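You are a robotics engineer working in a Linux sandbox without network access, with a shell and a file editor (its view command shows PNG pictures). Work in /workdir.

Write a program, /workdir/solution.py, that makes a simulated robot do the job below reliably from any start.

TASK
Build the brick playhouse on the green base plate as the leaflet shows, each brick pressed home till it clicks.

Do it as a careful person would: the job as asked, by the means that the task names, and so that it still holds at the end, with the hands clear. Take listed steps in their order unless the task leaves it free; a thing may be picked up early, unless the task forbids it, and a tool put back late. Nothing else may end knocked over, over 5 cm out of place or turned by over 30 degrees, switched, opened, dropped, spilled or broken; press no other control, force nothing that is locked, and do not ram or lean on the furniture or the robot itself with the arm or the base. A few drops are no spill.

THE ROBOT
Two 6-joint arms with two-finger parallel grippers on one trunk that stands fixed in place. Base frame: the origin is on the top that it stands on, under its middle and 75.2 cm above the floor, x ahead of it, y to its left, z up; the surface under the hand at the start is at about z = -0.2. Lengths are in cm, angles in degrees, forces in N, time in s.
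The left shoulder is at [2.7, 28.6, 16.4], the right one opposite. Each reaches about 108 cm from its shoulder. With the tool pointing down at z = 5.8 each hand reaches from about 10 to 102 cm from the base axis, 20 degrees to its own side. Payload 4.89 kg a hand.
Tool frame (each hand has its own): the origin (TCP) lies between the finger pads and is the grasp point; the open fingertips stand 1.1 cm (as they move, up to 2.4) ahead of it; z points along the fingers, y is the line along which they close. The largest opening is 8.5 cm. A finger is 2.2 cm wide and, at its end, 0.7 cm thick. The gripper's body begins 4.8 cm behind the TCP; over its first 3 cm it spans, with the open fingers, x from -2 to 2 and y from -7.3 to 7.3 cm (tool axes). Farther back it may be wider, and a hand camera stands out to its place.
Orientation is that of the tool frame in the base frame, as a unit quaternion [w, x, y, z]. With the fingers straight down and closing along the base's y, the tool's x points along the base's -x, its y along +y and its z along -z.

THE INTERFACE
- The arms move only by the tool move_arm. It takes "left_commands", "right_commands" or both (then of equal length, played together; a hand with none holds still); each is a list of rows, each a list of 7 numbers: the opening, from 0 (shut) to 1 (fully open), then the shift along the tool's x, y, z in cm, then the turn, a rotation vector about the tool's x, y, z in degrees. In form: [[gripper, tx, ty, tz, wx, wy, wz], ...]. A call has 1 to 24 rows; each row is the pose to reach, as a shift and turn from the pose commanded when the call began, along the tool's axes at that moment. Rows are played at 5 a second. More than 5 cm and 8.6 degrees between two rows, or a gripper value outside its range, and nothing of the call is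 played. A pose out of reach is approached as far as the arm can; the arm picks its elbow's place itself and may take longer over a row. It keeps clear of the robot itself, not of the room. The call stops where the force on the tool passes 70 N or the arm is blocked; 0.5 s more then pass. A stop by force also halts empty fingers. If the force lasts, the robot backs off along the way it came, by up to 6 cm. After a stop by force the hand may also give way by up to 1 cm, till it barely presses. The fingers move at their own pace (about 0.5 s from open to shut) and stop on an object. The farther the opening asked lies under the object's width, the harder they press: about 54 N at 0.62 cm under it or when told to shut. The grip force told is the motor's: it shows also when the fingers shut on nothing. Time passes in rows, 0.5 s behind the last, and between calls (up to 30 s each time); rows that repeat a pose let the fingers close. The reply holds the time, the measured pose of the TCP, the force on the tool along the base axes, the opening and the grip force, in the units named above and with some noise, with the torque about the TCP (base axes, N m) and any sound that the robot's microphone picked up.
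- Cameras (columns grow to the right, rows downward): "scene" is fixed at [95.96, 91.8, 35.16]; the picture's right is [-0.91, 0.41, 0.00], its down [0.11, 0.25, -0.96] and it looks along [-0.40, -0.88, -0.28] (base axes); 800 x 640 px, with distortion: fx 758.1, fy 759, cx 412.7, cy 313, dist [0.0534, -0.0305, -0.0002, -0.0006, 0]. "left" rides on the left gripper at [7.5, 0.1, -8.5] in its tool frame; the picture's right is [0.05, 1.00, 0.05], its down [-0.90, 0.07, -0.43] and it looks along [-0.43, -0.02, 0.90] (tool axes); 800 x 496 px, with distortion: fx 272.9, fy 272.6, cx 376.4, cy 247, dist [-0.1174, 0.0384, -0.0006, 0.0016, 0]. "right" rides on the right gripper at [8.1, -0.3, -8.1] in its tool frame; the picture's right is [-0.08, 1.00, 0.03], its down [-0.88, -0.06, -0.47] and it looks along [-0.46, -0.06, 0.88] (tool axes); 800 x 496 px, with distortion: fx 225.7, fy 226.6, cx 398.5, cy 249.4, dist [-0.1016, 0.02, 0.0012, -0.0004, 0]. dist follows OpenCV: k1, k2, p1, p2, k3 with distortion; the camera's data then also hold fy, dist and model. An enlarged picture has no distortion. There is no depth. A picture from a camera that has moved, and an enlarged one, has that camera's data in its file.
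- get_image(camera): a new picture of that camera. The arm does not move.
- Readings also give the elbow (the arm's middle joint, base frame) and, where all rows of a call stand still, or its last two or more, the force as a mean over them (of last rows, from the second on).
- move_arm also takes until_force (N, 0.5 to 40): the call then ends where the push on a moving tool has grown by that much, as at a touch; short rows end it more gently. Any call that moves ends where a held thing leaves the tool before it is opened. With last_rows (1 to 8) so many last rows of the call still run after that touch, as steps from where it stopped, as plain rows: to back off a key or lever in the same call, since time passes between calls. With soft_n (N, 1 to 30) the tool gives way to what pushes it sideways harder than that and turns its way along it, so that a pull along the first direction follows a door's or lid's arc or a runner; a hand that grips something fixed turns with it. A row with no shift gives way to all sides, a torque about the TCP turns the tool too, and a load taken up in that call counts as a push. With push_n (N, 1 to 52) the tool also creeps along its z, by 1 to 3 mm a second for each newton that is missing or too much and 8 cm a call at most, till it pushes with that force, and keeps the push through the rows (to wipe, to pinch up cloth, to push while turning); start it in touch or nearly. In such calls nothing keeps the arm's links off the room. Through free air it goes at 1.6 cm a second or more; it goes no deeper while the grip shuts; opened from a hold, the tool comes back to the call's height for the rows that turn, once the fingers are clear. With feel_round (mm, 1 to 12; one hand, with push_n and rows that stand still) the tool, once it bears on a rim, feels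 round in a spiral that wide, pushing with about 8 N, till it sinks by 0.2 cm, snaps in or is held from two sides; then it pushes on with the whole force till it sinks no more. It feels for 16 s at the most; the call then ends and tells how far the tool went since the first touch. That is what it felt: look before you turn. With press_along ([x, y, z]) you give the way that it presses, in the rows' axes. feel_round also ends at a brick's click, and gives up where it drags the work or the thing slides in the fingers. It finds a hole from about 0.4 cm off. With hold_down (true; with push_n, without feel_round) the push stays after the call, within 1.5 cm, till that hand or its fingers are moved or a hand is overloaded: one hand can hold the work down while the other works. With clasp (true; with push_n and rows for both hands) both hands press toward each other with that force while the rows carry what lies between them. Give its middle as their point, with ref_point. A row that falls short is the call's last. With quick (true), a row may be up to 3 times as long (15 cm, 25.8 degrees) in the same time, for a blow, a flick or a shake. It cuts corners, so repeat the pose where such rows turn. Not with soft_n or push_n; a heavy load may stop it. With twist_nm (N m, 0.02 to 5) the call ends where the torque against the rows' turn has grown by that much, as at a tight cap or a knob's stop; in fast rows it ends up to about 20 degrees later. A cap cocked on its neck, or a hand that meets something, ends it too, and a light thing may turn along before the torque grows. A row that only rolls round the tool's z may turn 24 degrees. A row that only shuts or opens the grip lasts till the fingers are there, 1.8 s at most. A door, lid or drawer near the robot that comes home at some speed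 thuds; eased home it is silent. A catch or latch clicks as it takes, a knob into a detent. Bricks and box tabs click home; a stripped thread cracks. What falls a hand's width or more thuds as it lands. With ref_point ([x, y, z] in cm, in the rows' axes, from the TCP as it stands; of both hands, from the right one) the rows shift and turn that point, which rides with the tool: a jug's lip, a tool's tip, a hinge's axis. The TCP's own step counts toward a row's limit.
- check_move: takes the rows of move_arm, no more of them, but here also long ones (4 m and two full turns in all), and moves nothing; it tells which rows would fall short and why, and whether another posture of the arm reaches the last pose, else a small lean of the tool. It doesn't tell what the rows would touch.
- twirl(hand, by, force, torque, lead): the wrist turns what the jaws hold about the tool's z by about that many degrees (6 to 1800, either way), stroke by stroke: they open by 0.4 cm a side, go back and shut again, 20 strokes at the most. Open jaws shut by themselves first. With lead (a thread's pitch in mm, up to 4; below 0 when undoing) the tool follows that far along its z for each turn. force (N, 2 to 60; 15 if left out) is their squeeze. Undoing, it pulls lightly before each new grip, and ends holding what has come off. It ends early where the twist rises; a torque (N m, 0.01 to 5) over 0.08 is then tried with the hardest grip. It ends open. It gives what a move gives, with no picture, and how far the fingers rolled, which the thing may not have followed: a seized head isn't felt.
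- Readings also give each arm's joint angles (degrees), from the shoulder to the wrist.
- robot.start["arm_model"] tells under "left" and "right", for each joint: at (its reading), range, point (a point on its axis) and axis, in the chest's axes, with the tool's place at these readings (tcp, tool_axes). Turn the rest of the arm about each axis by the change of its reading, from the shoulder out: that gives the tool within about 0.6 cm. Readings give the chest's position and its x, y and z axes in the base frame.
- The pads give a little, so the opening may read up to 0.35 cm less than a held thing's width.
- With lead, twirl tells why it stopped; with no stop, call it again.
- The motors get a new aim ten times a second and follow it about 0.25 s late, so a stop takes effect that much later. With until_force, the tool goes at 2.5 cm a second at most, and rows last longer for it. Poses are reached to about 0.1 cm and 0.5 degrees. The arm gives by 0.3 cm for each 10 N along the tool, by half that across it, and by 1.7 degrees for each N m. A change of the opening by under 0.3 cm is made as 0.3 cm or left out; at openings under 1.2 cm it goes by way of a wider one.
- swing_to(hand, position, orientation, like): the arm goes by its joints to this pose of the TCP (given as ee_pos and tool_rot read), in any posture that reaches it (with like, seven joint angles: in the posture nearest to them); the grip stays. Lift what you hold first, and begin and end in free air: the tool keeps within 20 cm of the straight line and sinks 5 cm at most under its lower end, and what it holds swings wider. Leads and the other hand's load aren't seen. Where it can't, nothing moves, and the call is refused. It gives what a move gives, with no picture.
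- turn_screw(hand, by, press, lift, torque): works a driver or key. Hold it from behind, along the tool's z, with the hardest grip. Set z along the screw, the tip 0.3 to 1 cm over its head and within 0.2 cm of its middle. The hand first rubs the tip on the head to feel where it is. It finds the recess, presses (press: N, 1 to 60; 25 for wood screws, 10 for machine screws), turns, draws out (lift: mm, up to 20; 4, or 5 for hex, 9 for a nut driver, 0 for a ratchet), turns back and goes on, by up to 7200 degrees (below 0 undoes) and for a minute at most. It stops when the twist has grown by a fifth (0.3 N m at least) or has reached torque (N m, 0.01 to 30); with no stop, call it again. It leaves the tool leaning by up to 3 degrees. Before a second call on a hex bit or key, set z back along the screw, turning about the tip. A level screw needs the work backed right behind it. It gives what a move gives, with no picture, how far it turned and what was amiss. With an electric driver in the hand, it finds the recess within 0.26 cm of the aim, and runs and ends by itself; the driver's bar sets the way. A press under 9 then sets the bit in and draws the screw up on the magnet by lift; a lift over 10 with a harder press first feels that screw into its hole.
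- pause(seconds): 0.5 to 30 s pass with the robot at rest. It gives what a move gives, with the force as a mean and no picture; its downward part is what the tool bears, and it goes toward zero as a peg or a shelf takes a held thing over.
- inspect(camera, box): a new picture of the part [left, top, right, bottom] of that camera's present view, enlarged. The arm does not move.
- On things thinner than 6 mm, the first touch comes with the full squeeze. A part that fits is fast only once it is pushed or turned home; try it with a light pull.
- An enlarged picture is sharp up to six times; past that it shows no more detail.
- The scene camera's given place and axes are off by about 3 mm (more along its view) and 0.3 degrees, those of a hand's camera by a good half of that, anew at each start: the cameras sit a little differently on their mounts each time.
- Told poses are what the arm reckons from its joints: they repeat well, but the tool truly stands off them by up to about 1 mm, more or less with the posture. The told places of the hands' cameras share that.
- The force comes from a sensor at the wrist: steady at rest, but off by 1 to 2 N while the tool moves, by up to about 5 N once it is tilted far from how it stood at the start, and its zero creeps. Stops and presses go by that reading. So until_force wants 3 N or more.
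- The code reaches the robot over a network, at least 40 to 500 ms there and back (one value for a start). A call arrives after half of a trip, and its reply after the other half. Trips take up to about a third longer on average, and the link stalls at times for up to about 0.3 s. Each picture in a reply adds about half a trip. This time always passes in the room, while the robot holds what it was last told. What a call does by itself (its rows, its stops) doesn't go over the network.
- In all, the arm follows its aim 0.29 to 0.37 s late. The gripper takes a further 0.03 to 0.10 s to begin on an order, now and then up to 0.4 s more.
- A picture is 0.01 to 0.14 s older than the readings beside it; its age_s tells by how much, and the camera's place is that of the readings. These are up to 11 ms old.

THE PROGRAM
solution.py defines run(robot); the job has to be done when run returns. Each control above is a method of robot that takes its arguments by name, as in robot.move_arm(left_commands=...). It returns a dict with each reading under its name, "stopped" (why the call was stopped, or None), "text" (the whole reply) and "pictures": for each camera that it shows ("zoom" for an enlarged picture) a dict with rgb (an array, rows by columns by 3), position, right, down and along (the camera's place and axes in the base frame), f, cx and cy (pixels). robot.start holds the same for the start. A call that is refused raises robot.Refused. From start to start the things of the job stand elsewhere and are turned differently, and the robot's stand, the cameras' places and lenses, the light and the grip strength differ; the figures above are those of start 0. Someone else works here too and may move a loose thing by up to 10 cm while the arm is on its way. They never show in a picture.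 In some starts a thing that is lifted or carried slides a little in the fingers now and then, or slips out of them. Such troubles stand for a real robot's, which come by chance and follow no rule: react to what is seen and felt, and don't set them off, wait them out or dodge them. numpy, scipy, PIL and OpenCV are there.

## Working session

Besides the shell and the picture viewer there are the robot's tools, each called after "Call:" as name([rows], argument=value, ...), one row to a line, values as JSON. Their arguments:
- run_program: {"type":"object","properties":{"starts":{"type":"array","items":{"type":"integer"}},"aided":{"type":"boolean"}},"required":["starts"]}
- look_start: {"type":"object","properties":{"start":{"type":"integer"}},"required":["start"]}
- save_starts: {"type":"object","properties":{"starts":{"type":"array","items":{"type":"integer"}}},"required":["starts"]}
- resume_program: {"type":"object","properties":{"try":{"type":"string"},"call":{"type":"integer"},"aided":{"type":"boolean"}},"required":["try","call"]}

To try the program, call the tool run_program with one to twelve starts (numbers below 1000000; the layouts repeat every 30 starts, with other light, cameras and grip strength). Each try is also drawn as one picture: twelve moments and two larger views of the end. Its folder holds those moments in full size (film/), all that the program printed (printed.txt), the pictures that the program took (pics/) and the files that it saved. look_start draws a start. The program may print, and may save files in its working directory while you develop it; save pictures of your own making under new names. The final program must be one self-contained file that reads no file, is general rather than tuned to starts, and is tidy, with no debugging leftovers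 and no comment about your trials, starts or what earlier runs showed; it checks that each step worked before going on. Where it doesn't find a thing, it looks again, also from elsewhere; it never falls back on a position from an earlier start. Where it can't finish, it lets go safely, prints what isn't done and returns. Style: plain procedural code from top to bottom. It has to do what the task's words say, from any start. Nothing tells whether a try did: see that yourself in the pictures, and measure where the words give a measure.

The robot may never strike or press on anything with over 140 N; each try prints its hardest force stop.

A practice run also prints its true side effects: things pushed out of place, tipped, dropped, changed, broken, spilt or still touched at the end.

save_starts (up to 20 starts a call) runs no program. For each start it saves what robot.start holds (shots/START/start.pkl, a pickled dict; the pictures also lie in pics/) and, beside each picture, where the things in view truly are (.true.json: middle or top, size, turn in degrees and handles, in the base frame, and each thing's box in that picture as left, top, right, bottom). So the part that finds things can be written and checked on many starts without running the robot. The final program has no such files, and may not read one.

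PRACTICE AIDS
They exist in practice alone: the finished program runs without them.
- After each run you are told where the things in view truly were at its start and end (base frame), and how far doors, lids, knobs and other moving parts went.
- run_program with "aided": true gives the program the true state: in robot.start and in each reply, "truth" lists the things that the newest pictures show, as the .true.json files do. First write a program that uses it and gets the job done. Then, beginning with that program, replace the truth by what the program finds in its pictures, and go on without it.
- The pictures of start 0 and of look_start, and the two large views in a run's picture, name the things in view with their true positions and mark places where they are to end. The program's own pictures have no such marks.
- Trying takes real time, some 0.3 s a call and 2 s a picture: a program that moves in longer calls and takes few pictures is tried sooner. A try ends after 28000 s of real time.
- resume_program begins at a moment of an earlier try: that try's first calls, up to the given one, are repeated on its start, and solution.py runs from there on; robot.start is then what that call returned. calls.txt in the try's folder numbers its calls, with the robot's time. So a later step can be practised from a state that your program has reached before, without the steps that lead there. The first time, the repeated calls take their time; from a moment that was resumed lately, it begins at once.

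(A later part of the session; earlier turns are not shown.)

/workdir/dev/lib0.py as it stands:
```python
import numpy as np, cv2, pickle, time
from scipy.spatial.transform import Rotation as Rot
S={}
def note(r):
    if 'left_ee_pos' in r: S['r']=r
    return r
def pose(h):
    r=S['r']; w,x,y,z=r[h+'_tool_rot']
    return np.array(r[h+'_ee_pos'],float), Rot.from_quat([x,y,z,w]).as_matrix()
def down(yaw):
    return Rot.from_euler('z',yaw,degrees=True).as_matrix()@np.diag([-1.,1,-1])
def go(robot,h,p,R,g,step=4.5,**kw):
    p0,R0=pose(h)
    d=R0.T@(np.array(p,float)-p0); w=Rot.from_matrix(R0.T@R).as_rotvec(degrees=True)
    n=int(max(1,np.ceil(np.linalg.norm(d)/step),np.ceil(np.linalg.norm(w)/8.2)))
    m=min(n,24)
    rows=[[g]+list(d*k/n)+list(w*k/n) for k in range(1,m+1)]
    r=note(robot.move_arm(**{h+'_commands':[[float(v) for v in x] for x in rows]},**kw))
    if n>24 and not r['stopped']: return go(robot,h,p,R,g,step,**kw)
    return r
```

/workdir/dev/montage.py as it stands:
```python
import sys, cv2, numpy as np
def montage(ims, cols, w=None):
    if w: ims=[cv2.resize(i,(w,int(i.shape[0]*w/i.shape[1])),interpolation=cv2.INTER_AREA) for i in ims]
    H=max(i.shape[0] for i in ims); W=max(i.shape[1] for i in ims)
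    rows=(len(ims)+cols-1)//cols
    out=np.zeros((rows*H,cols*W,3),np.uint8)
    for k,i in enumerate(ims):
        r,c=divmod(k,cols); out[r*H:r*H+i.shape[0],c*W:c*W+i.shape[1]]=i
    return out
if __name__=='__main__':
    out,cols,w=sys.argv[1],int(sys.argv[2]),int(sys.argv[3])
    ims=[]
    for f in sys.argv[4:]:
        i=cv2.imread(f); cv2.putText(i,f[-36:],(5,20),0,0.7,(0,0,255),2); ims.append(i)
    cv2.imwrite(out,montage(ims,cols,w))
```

```bash
cd /workdir; R=$(ls -d runs/*|tail -1); cut -c1-330 $R/printed.txt; python3 dev/montage.py dev/m1.png 3 660 $(ls $R/pics/*.png | tail -n +4)
```

```text
above 2.0 [61.95, 5.0, 3.02] [0.001, 0.001, 1.0, 0.001] F [-0.1, -0.3, 0.2] T [0.04, 0.0, 0.0] gap 8.53 0.0 None []
above 3.1 [62.05, 5.01, 3.0] [0.001, 0.001, 1.0, 0.0] F [-0.3, -0.1, -0.1] T [0.02, -0.03, 0.0] gap 8.53 0.0 None []
touch 8.9 [61.97, 4.99, 0.91] [0.0, -0.003, 1.0, 0.0] F [0.4, -0.2, 1.1] T [0.01, 0.06, 0.0] gap 8.53 0.2 stopped in row 24 (left hand): the force on the tool changed by as much as was asked; the commanded pose now lies on the row's line, as far along as the tool got ["stopped in row 24 (left hand): the force on the tool changed
above 10.0 [62.07, 5.07, 2.96] [-0.003, 0.001, 1.0, -0.002] F [0.3, 0.1, 0.0] T [-0.02, 0.05, -0.03] gap 6.39 0.2 None []
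above 11.1 [61.92, 4.97, 3.01] [0.0, 0.001, 1.0, 0.003] F [0.4, 0.0, -0.2] T [-0.01, 0.08, -0.03] gap 6.39 0.1 None []
touch 15.4 [61.99, 4.92, 1.64] [0.001, 0.001, 1.0, -0.001] F [0.3, 0.2, 1.4] T [0.01, 0.01, -0.01] gap 6.39 0.4 stopped in row 18 (left hand): the force on the tool changed by as much as was asked; the commanded pose now lies on the row's line, as far along as the tool got ["stopped in row 18 (left hand): the force on the tool c
above 17.2 [62.01, 5.03, 2.96] [0.001, -0.004, 1.0, -0.001] F [0.1, -0.3, 0.1] T [0.03, 0.03, -0.02] gap 4.79 0.0 None []
above 18.3 [62.02, 5.02, 2.95] [-0.003, 0.001, 1.0, 0.001] F [-0.2, -0.3, -0.1] T [0.04, -0.03, -0.01] gap 4.79 0.0 None []
touch 21.8 [62.07, 4.99, 1.98] [0.001, 0.001, 1.0, 0.0] F [0.0, 0.2, 1.0] T [0.02, -0.01, -0.01] gap 4.79 0.0 stopped in row 14 (left hand): the force on the tool changed by as much as was asked; the commanded pose now lies on the row's line, as far along as the tool got ["stopped in row 14 (left hand): the force on the tool cha
above 23.6 [61.93, 5.05, 2.95] [0.001, 0.001, 1.0, -0.001] F [0.3, 0.0, -0.2] T [0.0, 0.05, -0.04] gap 3.2 0.2 None []
above 24.7 [62.01, 4.99, 3.04] [0.001, 0.001, 1.0, -0.001] F [0.3, 0.0, -0.1] T [0.0, 0.04, -0.03] gap 3.2 0.1 None []
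touch 27.9 [62.03, 4.99, 2.17] [-0.004, 0.001, 1.0, 0.001] F [-0.1, 0.3, 1.2] T [-0.03, -0.01, 0.01] gap 3.2 0.0 stopped in row 12 (left hand): the force on the tool changed by as much as was asked; the commanded pose now lies on the row's line, as far along as the tool got ["stopped in row 12 (left hand): the force on the tool 
above 29.6 [62.0, 5.0, 3.0] [0.001, -0.003, 1.0, -0.001] F [0.0, 0.1, -0.1] T [-0.01, 0.0, -0.03] gap 1.6 0.1 None []
above 30.7 [61.99, 4.99, 2.99] [0.003, 0.001, 1.0, 0.003] F [0.1, -0.2, 0.0] T [0.04, 0.02, -0.03] gap 1.6 0.0 None []
touch 33.6 [61.96, 4.99, 2.26] [0.0, 0.001, 1.0, 0.0] F [0.7, 0.1, 1.0] T [-0.01, 0.09, 0.0] gap 1.6 0.1 stopped in row 11 (left hand): the force on the tool changed by as much as was asked; the commanded pose now lies on the row's line, as far along as the tool got ["stopped in row 11 (left hand): the force on the tool changed 
above 34.6 [61.94, 5.0, 2.95] [0.001, 0.001, 1.0, -0.001] F [0.1, -0.2, 0.1] T [0.03, 0.01, -0.02] gap 0.0 43.1 None []
above 35.7 [62.05, 5.03, 3.06] [0.001, 0.001, 1.0, -0.001] F [-0.2, -0.1, -0.2] T [0.01, -0.02, -0.02] gap 0.0 43.3 None []
touch 38.8 [62.02, 5.02, 2.23] [-0.002, -0.002, 1.0, 0.001] F [0.3, 0.2, 0.8] T [-0.01, 0.01, 0.01] gap 0.0 43.4 stopped in row 12 (left hand): the force on the tool changed by as much as was asked; the commanded pose now lies on the row's line, as far along as the tool got ["stopped in row 12 (left hand): the force on the tool 
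hover 43.9 [38.97, 23.58, 7.64] [0.0, -0.251, 0.968, 0.004] F [0.2, 0.1, 0.3] T [-0.01, 0.04, 0.02] gap 5.13 0.0 None []
down 47.0 [38.97, 23.57, 3.51] [-0.003, -0.251, 0.968, 0.0] F [0.2, -0.1, 0.1] T [0.03, 0.03, 0.01] gap 5.13 0.2 None []
shut 49.2 [38.97, 23.57, 3.52] [-0.003, -0.251, 0.968, 0.0] F [0.0, -0.3, 0.2] T [0.04, 0.0, -0.01] gap 3.16 53.5 None []
lift 50.5 [39.01, 23.66, 10.55] [0.001, -0.251, 0.968, -0.003] F [0.1, -0.1, -0.4] T [0.02, 0.01, -0.02] gap 3.16 53.5 None []
[{'name': 'green base plate', 'centre': [45.6, 5.2, 0.4], 'size': [19.2, 12.8, 1.1], 'yaw': -73.0, 'tilt': 0, 'foot_top_z': [-0.2, 0.9]}, {'name': 'brown two-by-four brick', 'centre': [49.5, -40.1, 1.8], 'size': [6.4, 3.2, 2.3], 'yaw': -10.0, 'tilt': 0, 'foot_top_z': [0.6, 3.0]}, {'name': 'brown two-by-four brick', 'centre': [39
hover 53.8 [41.71, 12.38, 4.61] [-0.001, -0.148, 0.989, -0.002] F [0.2, 0.1, 0.0] T [-0.02, 0.03, 0.0] gap 3.16 54.0 None []
[{'name': 'green base plate', 'centre': [45.6, 5.2, 0.4], 'size': [19.2, 12.8, 1.1], 'yaw': -73.0, 'tilt': 0, 'foot_top_z': [-0.2, 0.9]}, {'name': 'brown two-by-four brick', 'centre': [49.5, -40.1, 1.8], 'size': [6.4, 3.2, 2.3], 'yaw': -10.0, 'tilt': 0, 'foot_top_z': [0.6, 3.0]}, {'name': 'brown two-by-four brick', 'centre': [41
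touch 57.5 [41.73, 12.42, 3.78] [-0.001, -0.148, 0.989, -0.001] F [-0.1, 0.1, 0.4] T [-0.03, -0.03, 0.01] gap 3.16 53.9 stopped in row 12 (left hand): the force on the tool changed by as much as was asked; the commanded pose now lies on the row's line, as far along as the tool got ["stopped in row 12 (left hand): the force on th
[{'name': 'green base plate', 'centre': [45.6, 5.3, 0.4], 'size': [19.2, 12.8, 1.1], 'yaw': -73.0, 'tilt': 0, 'foot_top_z': [-0.2, 0.9]}, {'name': 'brown two-by-four brick', 'centre': [49.5, -40.1, 1.8], 'size': [6.4, 3.2, 2.3], 'yaw': -10.0, 'tilt': 0, 'foot_top_z': [0.6, 3.0]}, {'name': 'brown two-by-four brick', 'centre': [41
push10 59.7 [41.76, 12.41, 3.76] [-0.004, -0.148, 0.989, -0.001] F [-1.0, 0.6, 9.0] T [0.07, 0.32, -0.03] gap 3.16 53.7 None []
push20 61.6 [41.88, 12.36, 3.78] [-0.004, -0.148, 0.989, -0.001] F [-3.2, 1.1, 25.1] T [0.09, 0.56, -0.03] gap 3.16 53.8 None []
push30 63.5 [42.04, 12.36, 3.77] [-0.003, -0.148, 0.989, -0.001] F [-5.0, 1.4, 37.8] T [0.11, 0.49, -0.04] gap 3.16 53.4 None []
push45 65.4 [42.06, 12.32, 3.76] [0.003, -0.147, 0.989, -0.002] F [-0.3, -0.2, 39.7] T [0.04, -0.88, -0.03] gap 3.16 53.8 None []
dict_keys(['stopped', 'text', 'time', 'left_ee_pos', 'left_tool_rot', 'left_force', 'left_mean force', 'left_torque', 'left_finger_gap', 'left_gripper_force', 'left_joint angles', 'left_elbow', 'right_ee_pos', 'right_tool_rot', 'right_force', 'right_mean force', 'right_torque', 'right_finger_gap', 'right_gripper_force', 'right_j
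[{'name': 'green base plate', 'centre': [45.9, 5.1, 0.4], 'size': [19.2, 12.8, 1.1], 'yaw': -73.0, 'tilt': 0, 'foot_top_z': [-0.2, 0.9]}, {'name': 'brown two-by-four brick', 'centre': [49.5, -40.1, 1.8], 'size': [6.4, 3.2, 2.3], 'yaw': -10.0, 'tilt': 0, 'foot_top_z': [0.6, 3.0]}, {'name': 'brown two-by-four brick', 'centre': [42
```

View /workdir/dev/m1.png

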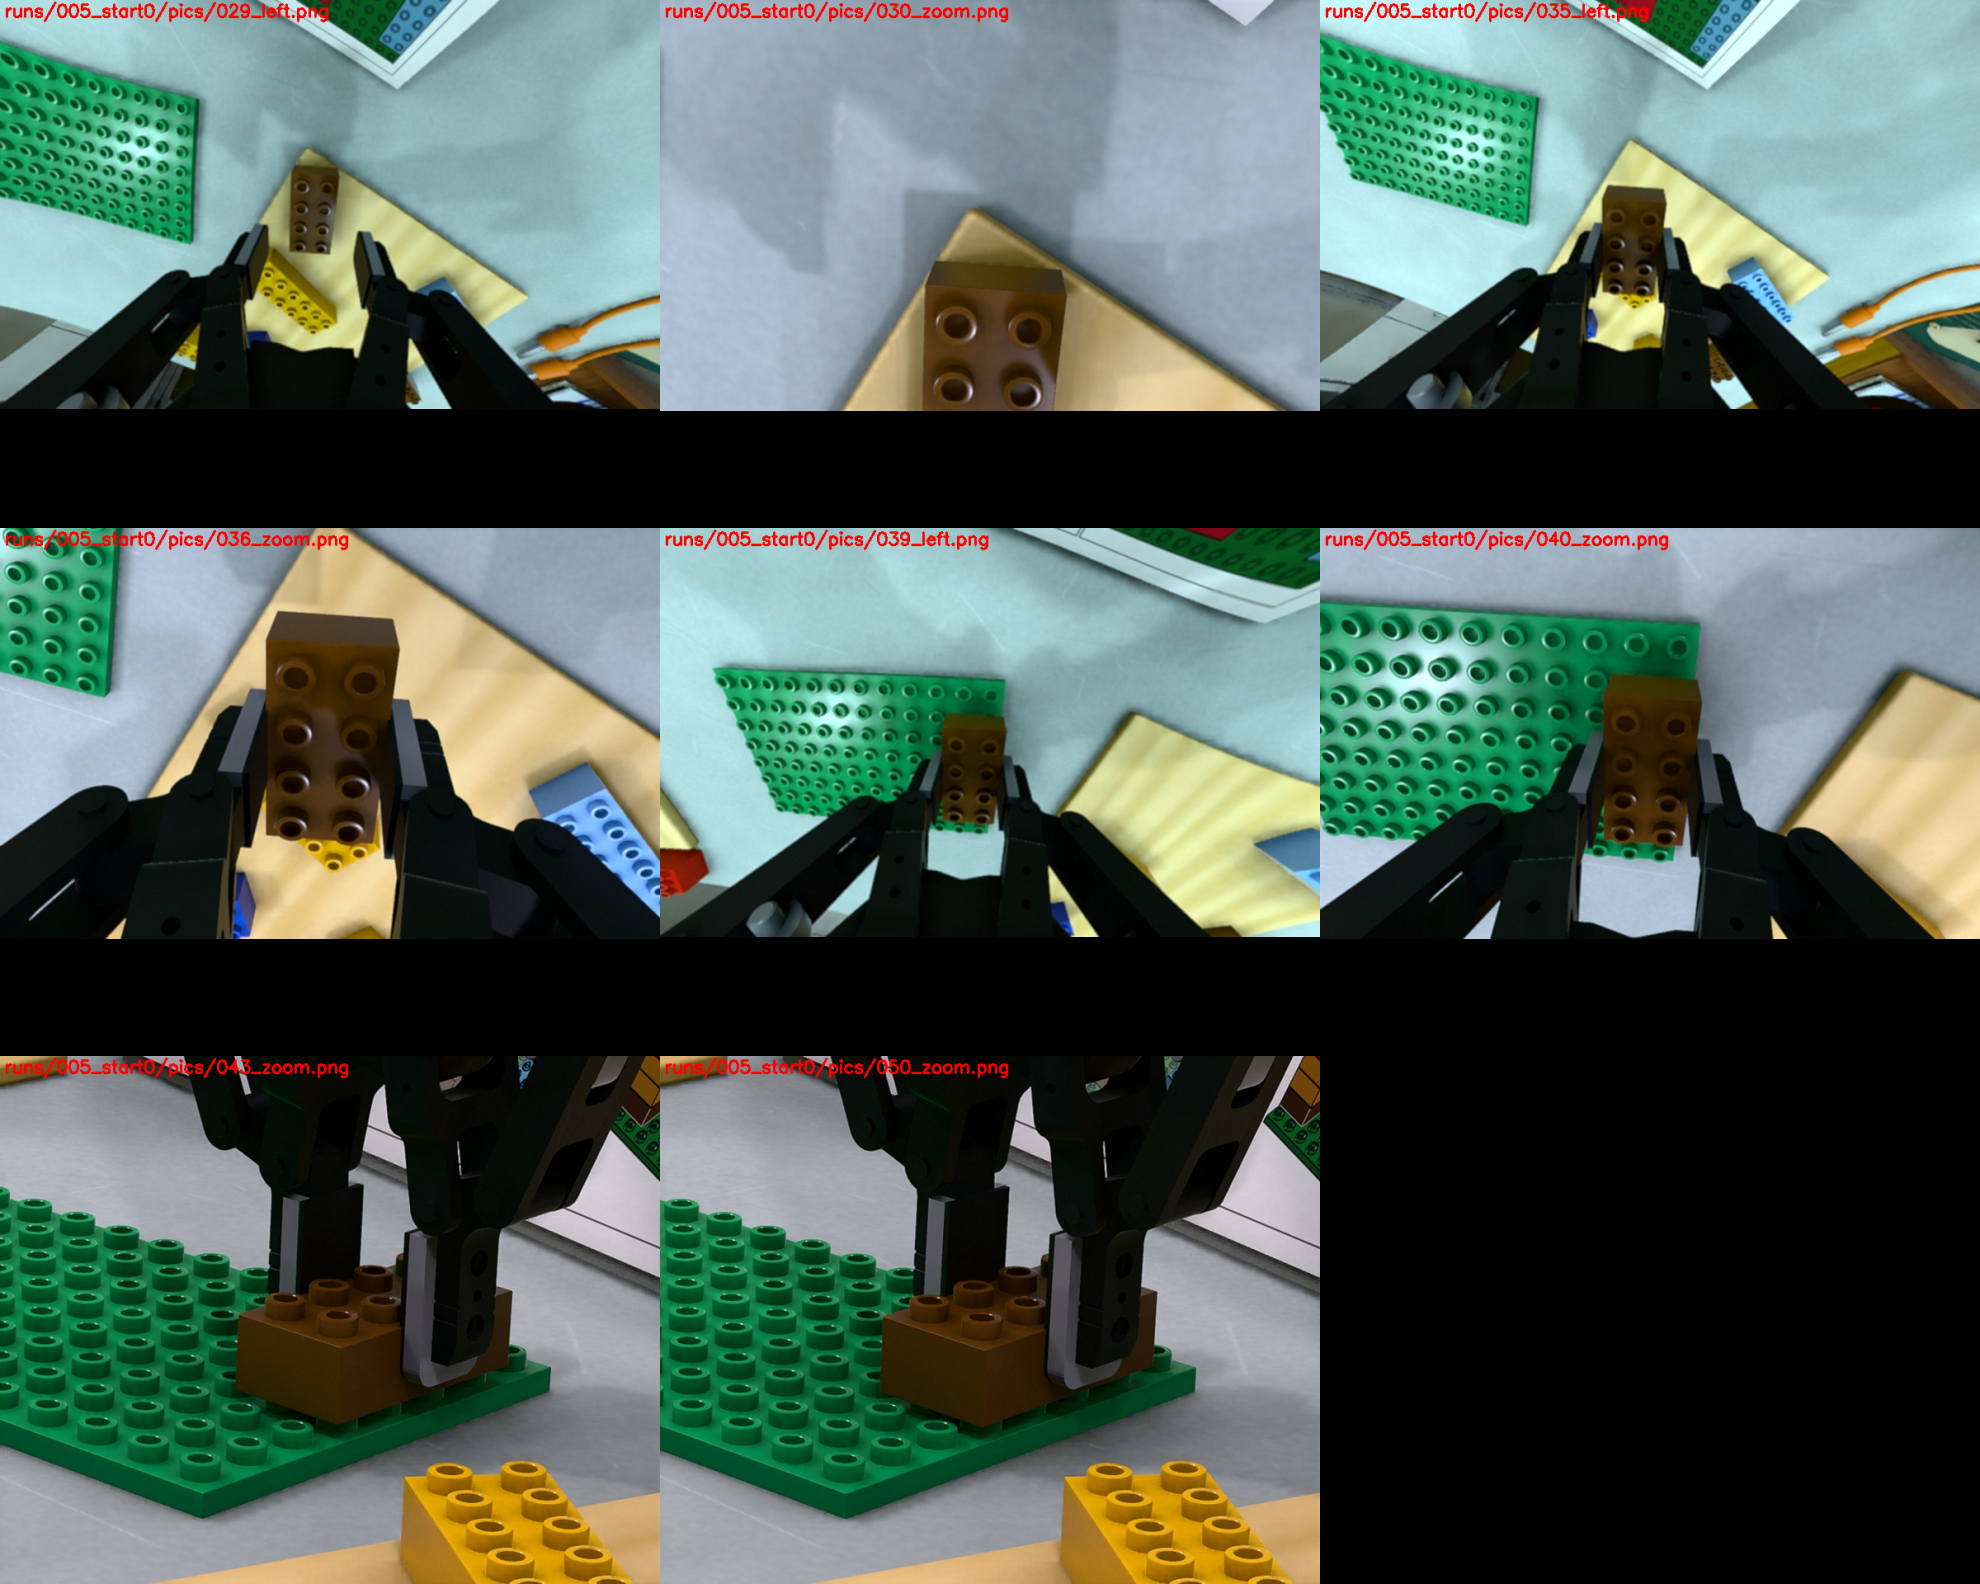

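```bash
cd /workdir; sed -n 28,36p runs/005_start0/calls.txt; cat >> dev/lib0.py <<'E'
def brief(r,h,tag=''):
    extra=[l[:150] for l in r['text'].split('\n') if not l.startswith(('left_','right_','chest','time','left j','right j'))]
    print(tag,r['time'],r[h+'_ee_pos'],r[h+'_tool_rot'],'F',r[h+'_force'],'T',r[h+'_torque'],'gap',r[h+'_finger_gap'],r[h+'_gripper_force'],extra)
E
cat dev/lib0.py > solution.py; cat >> solution.py <<'E'
def run(robot):
    note(robot.start); h='left'
    def mv(rows,**kw): return note(robot.move_arm(left_commands=rows,**kw))
    r=mv([[0,0,0,0,0,0,0]]*2,push_n=30,feel_round=3); brief(r,h,'feel'); print(r['text'][:600]); print([k for k in r if not k.startswith(('left_','right_'))])
    r=robot.inspect(camera='scene',box=[470,300,590,396]); print(r['truth'][0],r['truth'][2])
    r=mv([[.55,0,0,0,0,0,0]]*2); brief(r,h,'open')
    r=mv([[.55,0,0,-4,0,0,0]]); brief(r,h,'up')
    def t(rows,tag,**kw):
        r=mv(rows,**kw); print(tag,r['time'],r[h+'_ee_pos'],r[h+'_tool_rot'])
    for k in range(4): t([[.55,0,0,0,0,0,0]],'zero')
    for k in range(5): t([[.55,0,0,-.01,0,0,0]],'z.01')
    for k in range(5): t([[.55,0,0,-.05,0,0,0]],'z.05')
    for k in range(5): t([[.55,0,0,-.2,0,0,0]],'z.2')
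    for k in range(6): t([[.55,0,0,(-1)**k,0,0,0]],'z+-1')
    for k in range(4): t([[.55,0,0,(-1)**k,0,0,0]]*6,'z+-1 hold')
    for k in range(4): t([[.55,0,0,(-1)**k,0,0,0]],'z+-1 until',until_force=5)
    for k in range(4): t([[.55,0,0,0,0,0,.1]],'rz.1')
    print('.'*1500)
E
```

```text
28 50.9 s inspect
29 52.5 s move_arm
30 53.8 s move_arm
31 54.0 s get_image
32 54.3 s inspect
33 57.5 s move_arm
34 57.7 s inspect
35 59.7 s move_arm
36 61.6 s move_arm
```

Call:
resume_program(try="005_start0", call=33, aided=true)

```text
start 0: the program ran to its end; ended at 123 s after 41 calls; force stops 0; side effects: none; picture: runs/006_start0/film.png
truly, at the start (base frame, cm): green base plate middle [45.6, 5.2, 0.4], turned -73.0 degrees; brown two-by-four brick middle [49.5, -40.1, 1.8], turned -10.0 degrees; brown two-by-four brick middle [39.0, 23.6, 1.8], turned -151.0 degrees; brown two-by-four brick middle [54.6, 47.0, 1.8], turned 61.0 degrees; white one-by-two window frame middle [66.0, -37.0, 2.8], turned -69.0 degrees; yellow two-by-four brick middle [44.8, -22.8, 1.8], turned 153.0 degrees; yellow two-by-four brick middle [57.7, 38.9, 1.8], turned 71.0 degrees; yellow two-by-two brick middle [62.9, 39.0, 1.8], turned 175.0 degrees; yellow two-by-two brick middle [62.3, 21.3, 1.8], turned 87.0 degrees; yellow two-by-four brick middle [39.7, -27.9, 1.8], turned -68.0 degrees; yellow two-by-four brick middle [63.1, 46.2, 1.8], turned 157.0 degrees; yellow two-by-six brick middle [47.5, 26.8, 1.8], turned -110.0 degrees; red three-by-three sloped brick middle [56.0, -24.3, 1.8], turned -90.0 degrees; red three-by-three sloped brick middle [68.3, -14.1, 1.0], turned -90.0 degrees; red three-by-three sloped brick middle [35.4, -31.1, 1.8],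 turned 3.0 degrees; red three-by-three sloped brick middle [50.7, -18.2, 1.8], turned -171.0 degrees
truly, at the end (base frame, cm): green base plate middle [46.0, 5.3, 0.4], turned -72.0 degrees; brown two-by-four brick middle [49.5, -40.1, 1.8], turned -10.0 degrees; brown two-by-four brick middle [42.1, 12.3, 2.1], turned -164.0 degrees; brown two-by-four brick middle [54.6, 47.0, 1.8], turned 61.0 degrees; white one-by-two window frame middle [66.0, -37.0, 2.8], turned -69.0 degrees; yellow two-by-four brick middle [44.8, -22.8, 1.8], turned 153.0 degrees; yellow two-by-four brick middle [57.7, 38.9, 1.8], turned 71.0 degrees; yellow two-by-two brick middle [62.9, 39.0, 1.8], turned 175.0 degrees; yellow two-by-two brick middle [62.3, 21.3, 1.8], turned 87.0 degrees; yellow two-by-four brick middle [39.7, -27.9, 1.8], turned -68.0 degrees; yellow two-by-four brick middle [63.1, 46.2, 1.8], turned 157.0 degrees; yellow two-by-six brick middle [47.5, 26.8, 1.8], turned -110.0 degrees; red three-by-three sloped brick middle [56.0, -24.3, 1.8], turned -90.0 degrees; red three-by-three sloped brick middle [68.3, -14.1, 1.0], turned -90.0 degrees; red three-by-three sloped brick middle [35.4, -31.1, 1.8], turned 3.0 degrees; red three-by-three sloped brick middle [50.7, -18.2, 1.8], turned -171.0 degrees
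0, 12.37, 7.79] [0.0, -0.147, 0.989, -0.001]
z+-1 103.3 [41.98, 12.35, 8.85] [0.0, -0.147, 0.989, -0.001]
z+-1 104.4 [42.01, 12.35, 7.82] [0.0, -0.147, 0.989, -0.001]
z+-1 105.5 [41.99, 12.36, 8.83] [0.0, -0.147, 0.989, -0.001]
z+-1 hold 107.6 [42.01, 12.37, 7.82] [0.0, -0.147, 0.989, -0.001]
z+-1 hold 109.7 [41.99, 12.36, 8.82] [0.0, -0.147, 0.989, -0.001]
z+-1 hold 111.8 [42.0, 12.36, 7.78] [0.0, -0.147, 0.989, -0.001]
z+-1 hold 113.9 [42.01, 12.35, 8.76] [0.0, -0.147, 0.989, -0.001]
z+-1 until 115.2 [42.0, 12.35, 7.82] [0.0, -0.147, 0.989, -0.001]
z+-1 until 116.4 [42.0, 12.36, 8.85] [0.0, -0.147, 0.989, -0.001]
z+-1 until 117.7 [42.0, 12.35, 7.82] [0.0, -0.147, 0.989, -0.001]
z+-1 until 119.0 [41.95, 12.38, 8.79] [0.0, -0.147, 0.989, -0.001]
rz.1 120.1 [41.95, 12.38, 8.79] [0.0, -0.147, 0.989, -0.001]
rz.1 121.2 [41.95, 12.38, 8.79] [0.0, -0.147, 0.989, -0.001]
rz.1 122.3 [41.95, 12.38, 8.79] [0.0, -0.147, 0.989, -0.001]
rz.1 123.4 [41.95, 12.38, 8.79] [0.0, -0.143, 0.99, -0.002]
.........................................................................................................................................................................................................................................................................................................................................................................................................................................................................................................................................................................................................................................................................................................................................................................................................................................................................................................................................................................................................................................................................................................................................................................................................................................................................................................................................................................................................................................................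...................................................................................................
```

```bash
cd /workdir; R=$(ls -d runs/*|tail -1); cut -c1-400 $R/printed.txt | grep -v '^right\|^left\|^\.\.\.'
```

```text
feel 75.0 [42.07, 12.34, 3.76] [-0.002, -0.139, 0.99, 0.001] F [-1.4, 1.0, 10.8] T [0.02, 0.41, -0.04] gap 3.16 53.1 ['the left tool went since the first touch: [0.33, -0.07, 0.0]']
time: 75.0
['stopped', 'text', 'time', "left joints allow a turn about the tool's z of", 'the left tool went since the first touch', 'chest position', 'chest axes', 'truth', 'pictures']
{'name': 'green base plate', 'centre': [46.0, 5.3, 0.4], 'size': [19.2, 12.8, 1.1], 'yaw': -72.0, 'tilt': 0, 'foot_top_z': [-0.2, 0.9]} {'name': 'brown two-by-four brick', 'centre': [42.1, 12.4, 2.1], 'size': [6.4, 3.2, 2.3], 'yaw': -164.0, 'tilt': 0, 'foot_top_z': [0.9, 3.2]}
open 77.2 [42.08, 12.32, 3.76] [-0.002, -0.139, 0.99, 0.0] F [-0.1, -0.1, 0.1] T [0.01, -0.01, -0.01] gap 4.73 0.0 []
up 78.3 [41.96, 12.36, 7.5] [0.0, -0.147, 0.989, -0.001] F [-0.2, 0.0, 0.0] T [0.0, -0.02, -0.03] gap 4.73 0.0 []
zero 79.4 [41.97, 12.36, 7.49] [0.0, -0.147, 0.989, -0.001]
zero 80.5 [41.97, 12.36, 7.49] [0.0, -0.147, 0.989, -0.001]
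zero 81.6 [41.97, 12.36, 7.49] [0.0, -0.147, 0.989, -0.001]
zero 82.7 [41.97, 12.36, 7.49] [0.0, -0.147, 0.989, -0.001]
z.01 83.7 [41.97, 12.36, 7.49] [0.0, -0.147, 0.989, -0.001]
z.01 84.8 [41.97, 12.36, 7.49] [0.0, -0.147, 0.989, -0.001]
z.01 85.9 [41.97, 12.36, 7.49] [0.0, -0.147, 0.989, -0.001]
z.01 87.0 [41.97, 12.36, 7.49] [0.0, -0.147, 0.989, -0.001]
z.01 88.1 [41.97, 12.36, 7.49] [0.0, -0.147, 0.989, -0.001]
z.05 89.2 [41.98, 12.39, 7.6] [0.0, -0.147, 0.989, -0.001]
z.05 90.2 [41.98, 12.39, 7.6] [0.0, -0.147, 0.989, -0.001]
z.05 91.3 [42.0, 12.37, 7.69] [0.0, -0.147, 0.989, -0.001]
z.05 92.4 [42.0, 12.37, 7.69] [0.0, -0.147, 0.989, -0.001]
z.05 93.5 [41.97, 12.38, 7.8] [0.0, -0.147, 0.989, -0.001]
z.2 94.6 [41.97, 12.37, 8.0] [0.0, -0.147, 0.989, -0.001]
z.2 95.7 [41.98, 12.37, 8.2] [0.0, -0.147, 0.989, -0.001]
z.2 96.8 [41.98, 12.4, 8.4] [0.0, -0.147, 0.989, -0.001]
z.2 97.9 [41.96, 12.37, 8.59] [0.0, -0.147, 0.989, -0.001]
z.2 99.0 [41.99, 12.35, 8.79] [0.0, -0.147, 0.989, -0.001]
z+-1 100.1 [42.01, 12.37, 7.8] [0.0, -0.147, 0.989, -0.001]
z+-1 101.2 [41.98, 12.35, 8.78] [0.0, -0.147, 0.989, -0.001]
z+-1 102.2 [42.0, 12.37, 7.79] [0.0, -0.147, 0.989, -0.001]
z+-1 103.3 [41.98, 12.35, 8.85] [0.0, -0.147, 0.989, -0.001]
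z+-1 104.4 [42.01, 12.35, 7.82] [0.0, -0.147, 0.989, -0.001]
z+-1 105.5 [41.99, 12.36, 8.83] [0.0, -0.147, 0.989, -0.001]
z+-1 hold 107.6 [42.01, 12.37, 7.82] [0.0, -0.147, 0.989, -0.001]
z+-1 hold 109.7 [41.99, 12.36, 8.82] [0.0, -0.147, 0.989, -0.001]
z+-1 hold 111.8 [42.0, 12.36, 7.78] [0.0, -0.147, 0.989, -0.001]
z+-1 hold 113.9 [42.01, 12.35, 8.76] [0.0, -0.147, 0.989, -0.001]
z+-1 until 115.2 [42.0, 12.35, 7.82] [0.0, -0.147, 0.989, -0.001]
z+-1 until 116.4 [42.0, 12.36, 8.85] [0.0, -0.147, 0.989, -0.001]
z+-1 until 117.7 [42.0, 12.35, 7.82] [0.0, -0.147, 0.989, -0.001]
z+-1 until 119.0 [41.95, 12.38, 8.79] [0.0, -0.147, 0.989, -0.001]
rz.1 120.1 [41.95, 12.38, 8.79] [0.0, -0.147, 0.989, -0.001]
rz.1 121.2 [41.95, 12.38, 8.79] [0.0, -0.147, 0.989, -0.001]
rz.1 122.3 [41.95, 12.38, 8.79] [0.0, -0.147, 0.989, -0.001]
rz.1 123.4 [41.95, 12.38, 8.79] [0.0, -0.143, 0.99, -0.002]
```

```bash
cd /workdir
grep -o "'name': '[gb][^}]*" runs/005_start0/printed.txt | grep -v "49.5\|54.6" | cut -c1-150
python3 - <<'E'
import cv2,numpy as np,sys
sys.path.insert(0,'dev')
from montage import montage
R='runs/005_start0/pics/'
def c(f,x,y,w,h,k): return cv2.resize(cv2.imread(R+f)[y:y+h,x:x+w],None,fx=k,fy=k,interpolation=cv2.INTER_CUBIC)
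cv2.imwrite('dev/m1.png',montage([c('036_zoom.png',280,90,240,300,2.5),c('040_zoom.png',230,90,240,300,2.5),c('043_zoom.png',250,230,240,300,2.5)],3))
E
```

```text
'name': 'green base plate', 'centre': [45.6, 5.2, 0.4], 'size': [19.2, 12.8, 1.1], 'yaw': -73.0, 'tilt': 0, 'foot_top_z': [-0.2, 0.9]
'name': 'brown two-by-four brick', 'centre': [39.1, 23.7, 8.9], 'size': [6.4, 3.2, 2.3], 'yaw': -151.0, 'tilt': 0, 'foot_top_z': [7.7, 10.1]
'name': 'green base plate', 'centre': [45.6, 5.2, 0.4], 'size': [19.2, 12.8, 1.1], 'yaw': -73.0, 'tilt': 0, 'foot_top_z': [-0.2, 0.9]
'name': 'brown two-by-four brick', 'centre': [41.8, 12.4, 2.9], 'size': [6.4, 3.2, 2.3], 'yaw': -163.0, 'tilt': 0, 'foot_top_z': [1.7, 4.1]
'name': 'green base plate', 'centre': [45.6, 5.3, 0.4], 'size': [19.2, 12.8, 1.1], 'yaw': -73.0, 'tilt': 0, 'foot_top_z': [-0.2, 0.9]
'name': 'brown two-by-four brick', 'centre': [41.8, 12.4, 2.1], 'size': [6.4, 3.2, 2.3], 'yaw': -163.0, 'tilt': 0, 'foot_top_z': [0.9, 3.3]
'name': 'green base plate', 'centre': [45.9, 5.1, 0.4], 'size': [19.2, 12.8, 1.1], 'yaw': -73.0, 'tilt': 0, 'foot_top_z': [-0.2, 0.9]
'name': 'brown two-by-four brick', 'centre': [42.2, 12.3, 2.1], 'size': [6.4, 3.2, 2.3], 'yaw': -163.0, 'tilt': 0, 'foot_top_z': [0.9, 3.2]
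```

View /workdir/dev/m1.png

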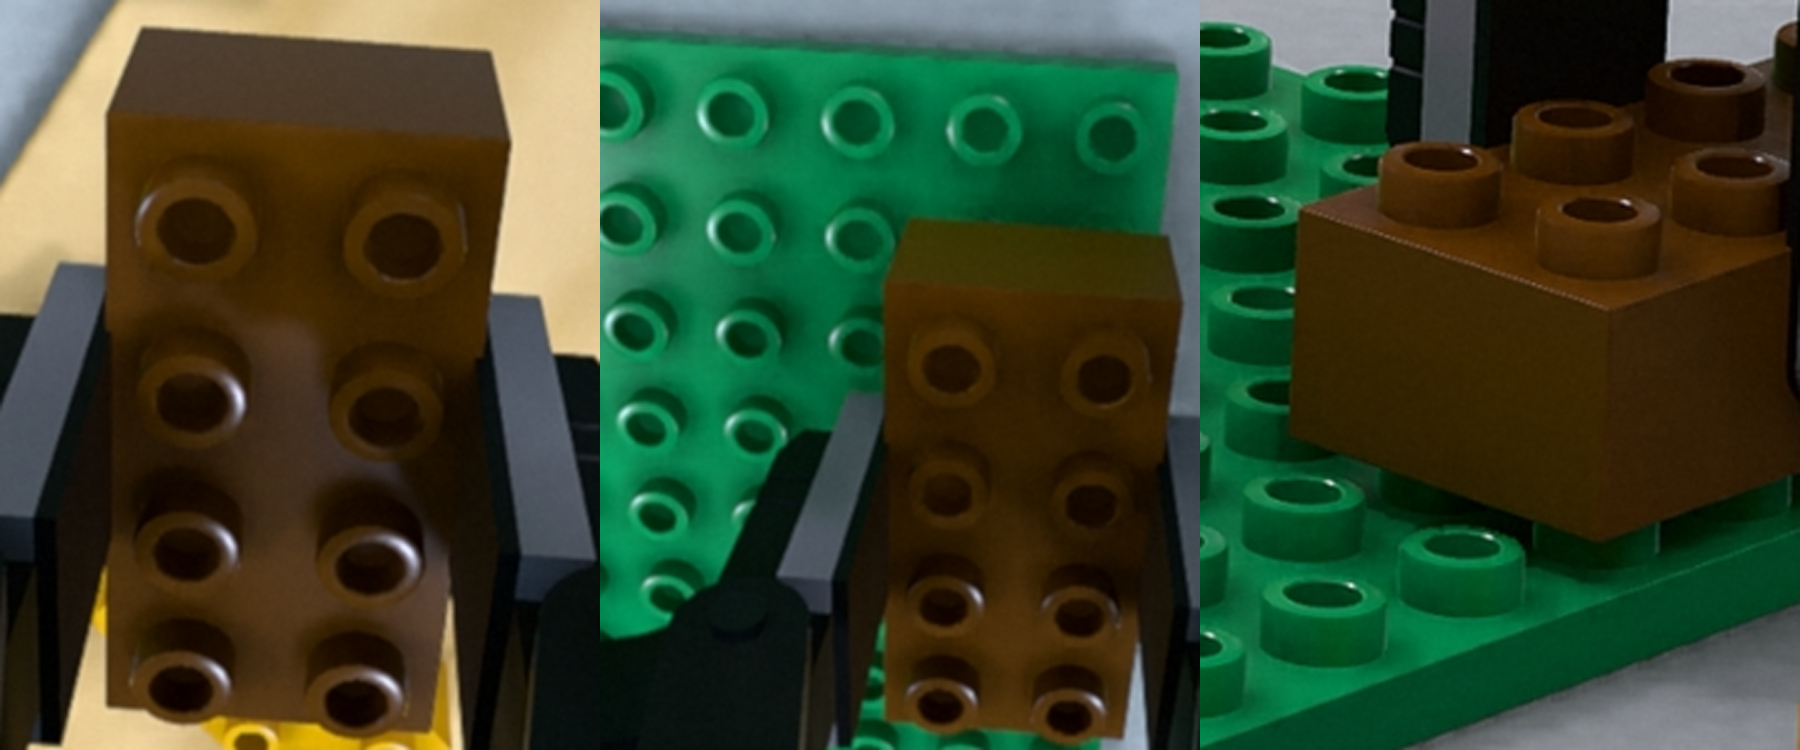

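```bash
cd /workdir; cat > dev/vis.py <<'E'
import numpy as np, cv2
from scipy.spatial.transform import Rotation as Rot
from scipy.ndimage import gaussian_filter1d
PITCH,LAYER,STUD_H,STUD_R,HOLE_R,PLATE_H=1.6,1.92,0.44,0.45,0.29,0.64
def mkcam(p,rgb=None):
    rgb=p['rgb'] if rgb is None else rgb
    M=np.array([p['right'],p['down'],p['along']],float); U,_,V=np.linalg.svd(M)
    return dict(C=np.array(p['position'],float),M=U@V,f=np.array([p['f'],p.get('fy',p['f'])]),c=np.array([p['cx'],p['cy']]),dist=p.get('dist'),rgb=rgb,log=np.log(rgb.astype(np.float32)+12))
def project(v,X):
    q=(X-v['C'])@v['M'].T; u=q[...,:2]/np.maximum(q[...,2:],.1)
    if v['dist'] is not None:
        k1,k2,p1,p2,k3=v['dist']; x,y=u[...,0],u[...,1]; r=x*x+y*y; s=1+r*(k1+r*(k2+r*k3))
        u=np.stack([x*s+2*p1*x*y+p2*(r+2*x*x),y*s+p1*(r+2*y*y)+2*p2*x*y],-1)
    return u*v['f']+v['c']
def grid(nx,ny,z):
    return np.array([[(i-(nx-1)/2)*PITCH,(j-(ny-1)/2)*PITCH,z] for i in range(nx) for j in range(ny)])
def ring_profiles(v,R,t,studs,radii,n=24):
    a=np.arange(n)*2*np.pi/n; d=np.stack([np.cos(a),np.sin(a),0*a],-1)
    X=studs[:,None,None]+d[None,:,None]*radii[None,None,:,None]
    uv=project(v,X@R.T+t).astype(np.float32)
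    g=v['log'].mean(2)
    return cv2.remap(g,uv.reshape(-1,len(radii),2),None,cv2.INTER_LINEAR,borderMode=cv2.BORDER_REPLICATE).reshape(len(studs),n,-1),d
def fit_rings(v,R,t,studs,spans=(.15,.1,.07,.05,.05),r0=HOLE_R,sign=1,verbose=False):
    for L in spans:
        rad=r0+np.arange(-L-.04,L+.041,.01)
        p,d=ring_profiles(v,R,t,studs,rad)
        g=sign*gaussian_filter1d(p,1.5,axis=2,order=1)[...,3:-3]; rad=rad[3:-3]
        k=g[...,1:-1].argmax(2)+1; tk=lambda o:np.take_along_axis(g,(k+o)[...,None],2)[...,0]
        a,b,c=tk(-1),tk(0),tk(1); ok=(b>a)&(b>c)&(b>.006)
        r=rad[k]+.01*np.clip(.5*(a-c)/np.minimum(a-2*b+c,-1e-9),-.5,.5)
        ok&=(ok.mean(1)>.6)[:,None]
        D=np.broadcast_to(d,(len(studs),)+d.shape)[ok]; Cc=np.broadcast_to(studs[:,None],(len(studs),)+d.shape)[ok]
        obs=project(v,(Cc+D*r[ok][:,None])@R.T+t); P=Cc+D*r0; T=np.cross([0,0,1],D)
        tt=project(v,(P+.01*T)@R.T+t)-project(v,P@R.T+t); N=tt[:,::-1]*[1,-1]; N/=np.linalg.norm(N,axis=1)[:,None]
        sc=((P@R.T+t-v['C'])@v['M'][2])/v['f'][0]
        def res(x): return ((project(v,(P+D*x[6])@(Rot.from_rotvec(x[3:6]).as_matrix()@R).T+t+x[:3])-obs)*N).sum(1)*sc
        x=np.zeros(7); e=res(x); J=np.stack([(res(x+1e-4*u)-e)/1e-4 for u in np.eye(7)],1)
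        for it in range(8):
            w=1/(1+((e+J@x)/(L/4))**2)**2
            x=-np.linalg.solve(J.T@(J*w[:,None])+1e-3*np.eye(7),J.T@(w*e))
        R=Rot.from_rotvec(x[3:6]).as_matrix()@R; t=t+x[:3]
    if verbose: print('n',ok.any(1).sum(),'r',round(r0+x[6],3),'mad',np.median(abs(e+J@x)).round(4),'t',t.round(3),'ypr',Rot.from_matrix(R).as_euler('ZYX',degrees=True).round(2))
    return R,t
def rz(a): return Rot.from_euler('z',a,degrees=True).as_matrix()
E
cat > dev/t1.py <<'E'
import sys,json; sys.path.insert(0,'dev')
from vis import *
def load(f): return mkcam(json.load(open(f+'.json')),cv2.imread(f+'.png')[...,::-1])
R='runs/005_start0/pics/'
for f,pp,bp in [('039_left',[45.6,5.25],[41.75,12.4,1.7]),('040_zoom',[45.6,5.25],[41.75,12.4,1.7]),('043_zoom',[45.6,5.25],[41.75,12.4,.9]),('050_zoom',[45.9,5.1],[42.2,12.3,.9])]:
    v=load(R+f); print(f); st=grid(12,8,PLATE_H+STUD_H); best=[]
    for dx in np.arange(-.7,.71,.07):
        for dy in np.arange(-.7,.71,.07):
            o=v['M'][0]*dx+v['M'][1]*dy
            p,_=ring_profiles(v,rz(-73),np.r_[pp,-.2]+o,st,np.array([.22,.36]),12); best.append((np.clip(p[...,1]-p[...,0],-.15,.15).sum(),*o))
    o=np.array(max(best)[1:]); print(o.round(2))
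    Rp,tp=fit_rings(v,rz(-73),np.r_[pp,-.2]+o,st,verbose=True)
    fit_rings(v,Rp,tp,st,spans=(.07,.05),r0=.45,sign=-1,verbose=True)
    Rb,tb=fit_rings(v,rz(17),np.array(bp)+o,grid(4,2,LAYER+STUD_H),verbose=True)
    print('rel',(Rp.T@(tb-tp)-[-8,-1.6,PLATE_H]).round(3),'top',(Rp.T@(tb+Rb[:,2]*2.36-tp)-[-8,-1.6,PLATE_H+2.36]).round(3))
E
python3 dev/t1.py; python3 - <<'E'
import pickle,numpy as np
from scipy.spatial.transform import Rotation as Rot
A=[]
for s in range(40):
    d=pickle.load(open(f'shots/{s}/start.pkl','rb'))
    for h in ('left','right'):
        w,x,y,z=d[h+'_tool_rot']; R=Rot.from_quat([x,y,z,w]).as_matrix(); p=d['pictures'][h]
        A.append(np.r_[R.T@(p['position']-d[h+'_ee_pos']),R.T@p['along'],R.T@p['right'],p['f'],p['cx'],p['cy'],p['dist'][:2],np.abs(d[h+'_ee_pos']),w,x,y,z])
        if p['model']!='radial': print(p['model'])
A=np.array(A); np.set_printoptions(suppress=True,linewidth=200,precision=2); print(A.min(0));print(A.max(0))
E
```

```text
039_left
[-0.69  0.41 -0.27]
n 7 r 0.293 mad 0.0132 t [44.704  5.73  -0.241] ypr [-72.14   1.09  -2.02]
n 0 r 0.45 mad nan t [44.704  5.73  -0.241] ypr [-72.14   1.09  -2.02]
n 0 r 0.29 mad nan t [41.14  12.9    1.363] ypr [17.03 -2.57  2.15]
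rel [0.053 0.357 0.771] top [0.095 0.167 0.763]
040_zoom
[-0.71  0.47 -0.28]
n 10 r 0.279 mad 0.0165 t [44.837  5.767 -0.384] ypr [-73.07   0.39  -1.31]
n 2 r 0.451 mad 0.0106 t [45.026  5.841 -0.654] ypr [-74.98  -1.15  -0.08]
n 4 r 0.293 mad 0.0259 t [41.008 12.825  1.493] ypr [18.51  1.01  1.49]
rel [ 0.12  -0.049  1.147] top [ 0.164 -0.06   1.146]
043_zoom
[-0.29  0.05  0.27]
n 22 r 0.282 mad 0.0107 t [4.5301e+01 5.1700e+00 4.1000e-02] ypr [-7.31e+01  5.00e-02 -2.00e-02]
n 1 r 0.441 mad 0.006 t [45.562  5.532  0.196] ypr [-7.167e+01 -5.000e-02  8.600e-01]
n 5 r 0.289 mad 0.009 t [42.123 13.232  1.518] ypr [16.45  0.48 -0.33]
rel [-0.64   0.903  0.828] top [-0.655  0.922  0.828]
050_zoom
[-0.22  0.02  0.27]
n 35 r 0.286 mad 0.0106 t [4.5574e+01 4.7890e+00 6.0000e-03] ypr [-7.263e+01 -4.600e-01  5.000e-02]
n 0 r 0.45 mad nan t [45.698  4.976  0.091] ypr [-7.264e+01 -4.900e-01  2.000e-02]
n 3 r 0.305 mad 0.0054 t [42.288 12.774  1.354] ypr [16.81  0.54 -0.16]
rel [-0.591  0.849  0.778] top [-0.578  0.874  0.777]
[  7.17  -0.53  -8.77  -0.5   -0.06   0.86  -0.11   0.99  -0.08 190.7  376.   233.1   -0.12  -0.01  38.87   4.52  23.97  -0.    -0.     1.    -0.  ]
[  8.55   0.69  -7.84  -0.35   0.07   0.94   0.11   1.     0.07 450.3  424.   262.9   -0.04   0.06  67.22  49.43  34.39   0.     0.     1.     0.  ]
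numpy/_core/fromnumeric.py:3860: RuntimeWarning: Mean of empty slice.
  return _methods._mean(a, axis=axis, dtype=dtype,
numpy/_core/_methods.py:144: RuntimeWarning: invalid value encountered in scalar divide
  ret = ret.dtype.type(ret / rcount)
```

```bash
cd /workdir; cat > dev/t2.py <<'E'
import sys,json; sys.path.insert(0,'dev')
from vis import *
from montage import montage
def load(f): return mkcam(json.load(open(f+'.json')),cv2.imread(f+'.png')[...,::-1])
R='runs/005_start0/pics/'; ims=[]
for f,pp,bp in [('039_left',[45.6,5.25],[41.75,12.4,1.7]),('040_zoom',[45.6,5.25],[41.75,12.4,1.7])]:
    v=load(R+f); im=v['rgb'][...,::-1].copy(); print(open(R+f+'.json').read())
    for X in (grid(12,8,1.08)@rz(-73).T+np.r_[pp,-.2],grid(4,2,2.36)@rz(17).T+bp):
        for u in project(v,X): cv2.circle(im,tuple(u.round().astype(int)),2,(0,0,255),-1)
    ims.append(im)
cv2.imwrite('dev/m1.png',montage(ims,2))
E
python3 dev/t2.py
```

```text
{"position": [34.57, 10.45, 13.01], "right": [-0.3406, 0.9386, -0.0549], "down": [0.8415, 0.3304, 0.4274], "along": [0.4193, 0.0994, -0.9024], "f": 272.9, "cx": 376.4, "cy": 247.0, "fy": 272.6, "dist": [-0.1174, 0.0384, -0.0006, 0.0016, 0], "model": "radial", "age_s": 0.025}
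{"position": [34.58, 10.45, 13.02], "right": [-0.3406, 0.9386, -0.0548], "down": [0.8415, 0.3304, 0.4274], "along": [0.4193, 0.0994, -0.9024], "f": 413.8, "cx": 396.2, "cy": 211.6, "age_s": 0.024}
```

View /workdir/dev/m1.png

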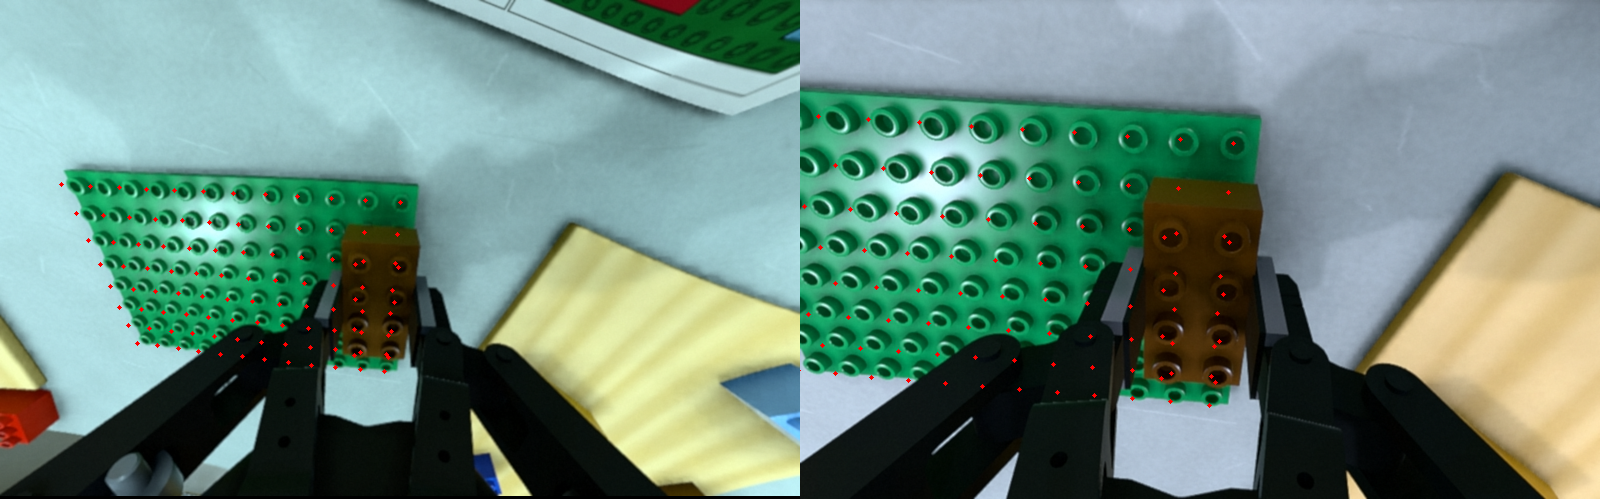

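```bash
cd /workdir; cat dev/lib0.py dev/vis.py > solution.py; cat >> solution.py <<'E'
def both(robot,tl,tr):
    D=[]
    for h,(p,R) in (('left',tl),('right',tr)):
        p0,R0=pose(h); D.append((R0.T@(np.array(p,float)-p0),Rot.from_matrix(R0.T@R).as_rotvec(degrees=True)))
    n=int(max(max(np.ceil(np.linalg.norm(d)/4.8),np.ceil(np.linalg.norm(w)/8.2)) for d,w in D))
    rows=[[[1.]+[float(x) for x in np.r_[d,w]*k/n] for k in range(1,n+1)] for d,w in D]
    return note(robot.move_arm(left_commands=rows[0],right_commands=rows[1]))
def zoom(robot,h,X):
    v=mkcam(robot.start['pictures'][h]); r=S['r']; S['r']=robot.start; p0,R0=pose(h); S['r']=r; p,R=pose(h)
    u=project(v,(np.array(X,float)-p)@R@R0.T+p0); lo=np.maximum(u.min(0),0); hi=np.minimum(u.max(0),[800,496])
    return robot.inspect(camera=h,box=[int(x) for x in np.r_[lo,hi]])
def run(robot):
    note(robot.start)
    for y,xs in ((42,(70,54,38)),(20,(38,54,70))):
        for x in xs:
            both(robot,([x+1,y,22],down(0)),([x+1,-y,22],down(0)))
            for h,s in (('left',1),('right',-1)):
                zoom(robot,h,[[x+a*11,s*y+b*16,2.5] for a in(-1,1) for b in (-1,1)])
E
```

```text
(no output)
```

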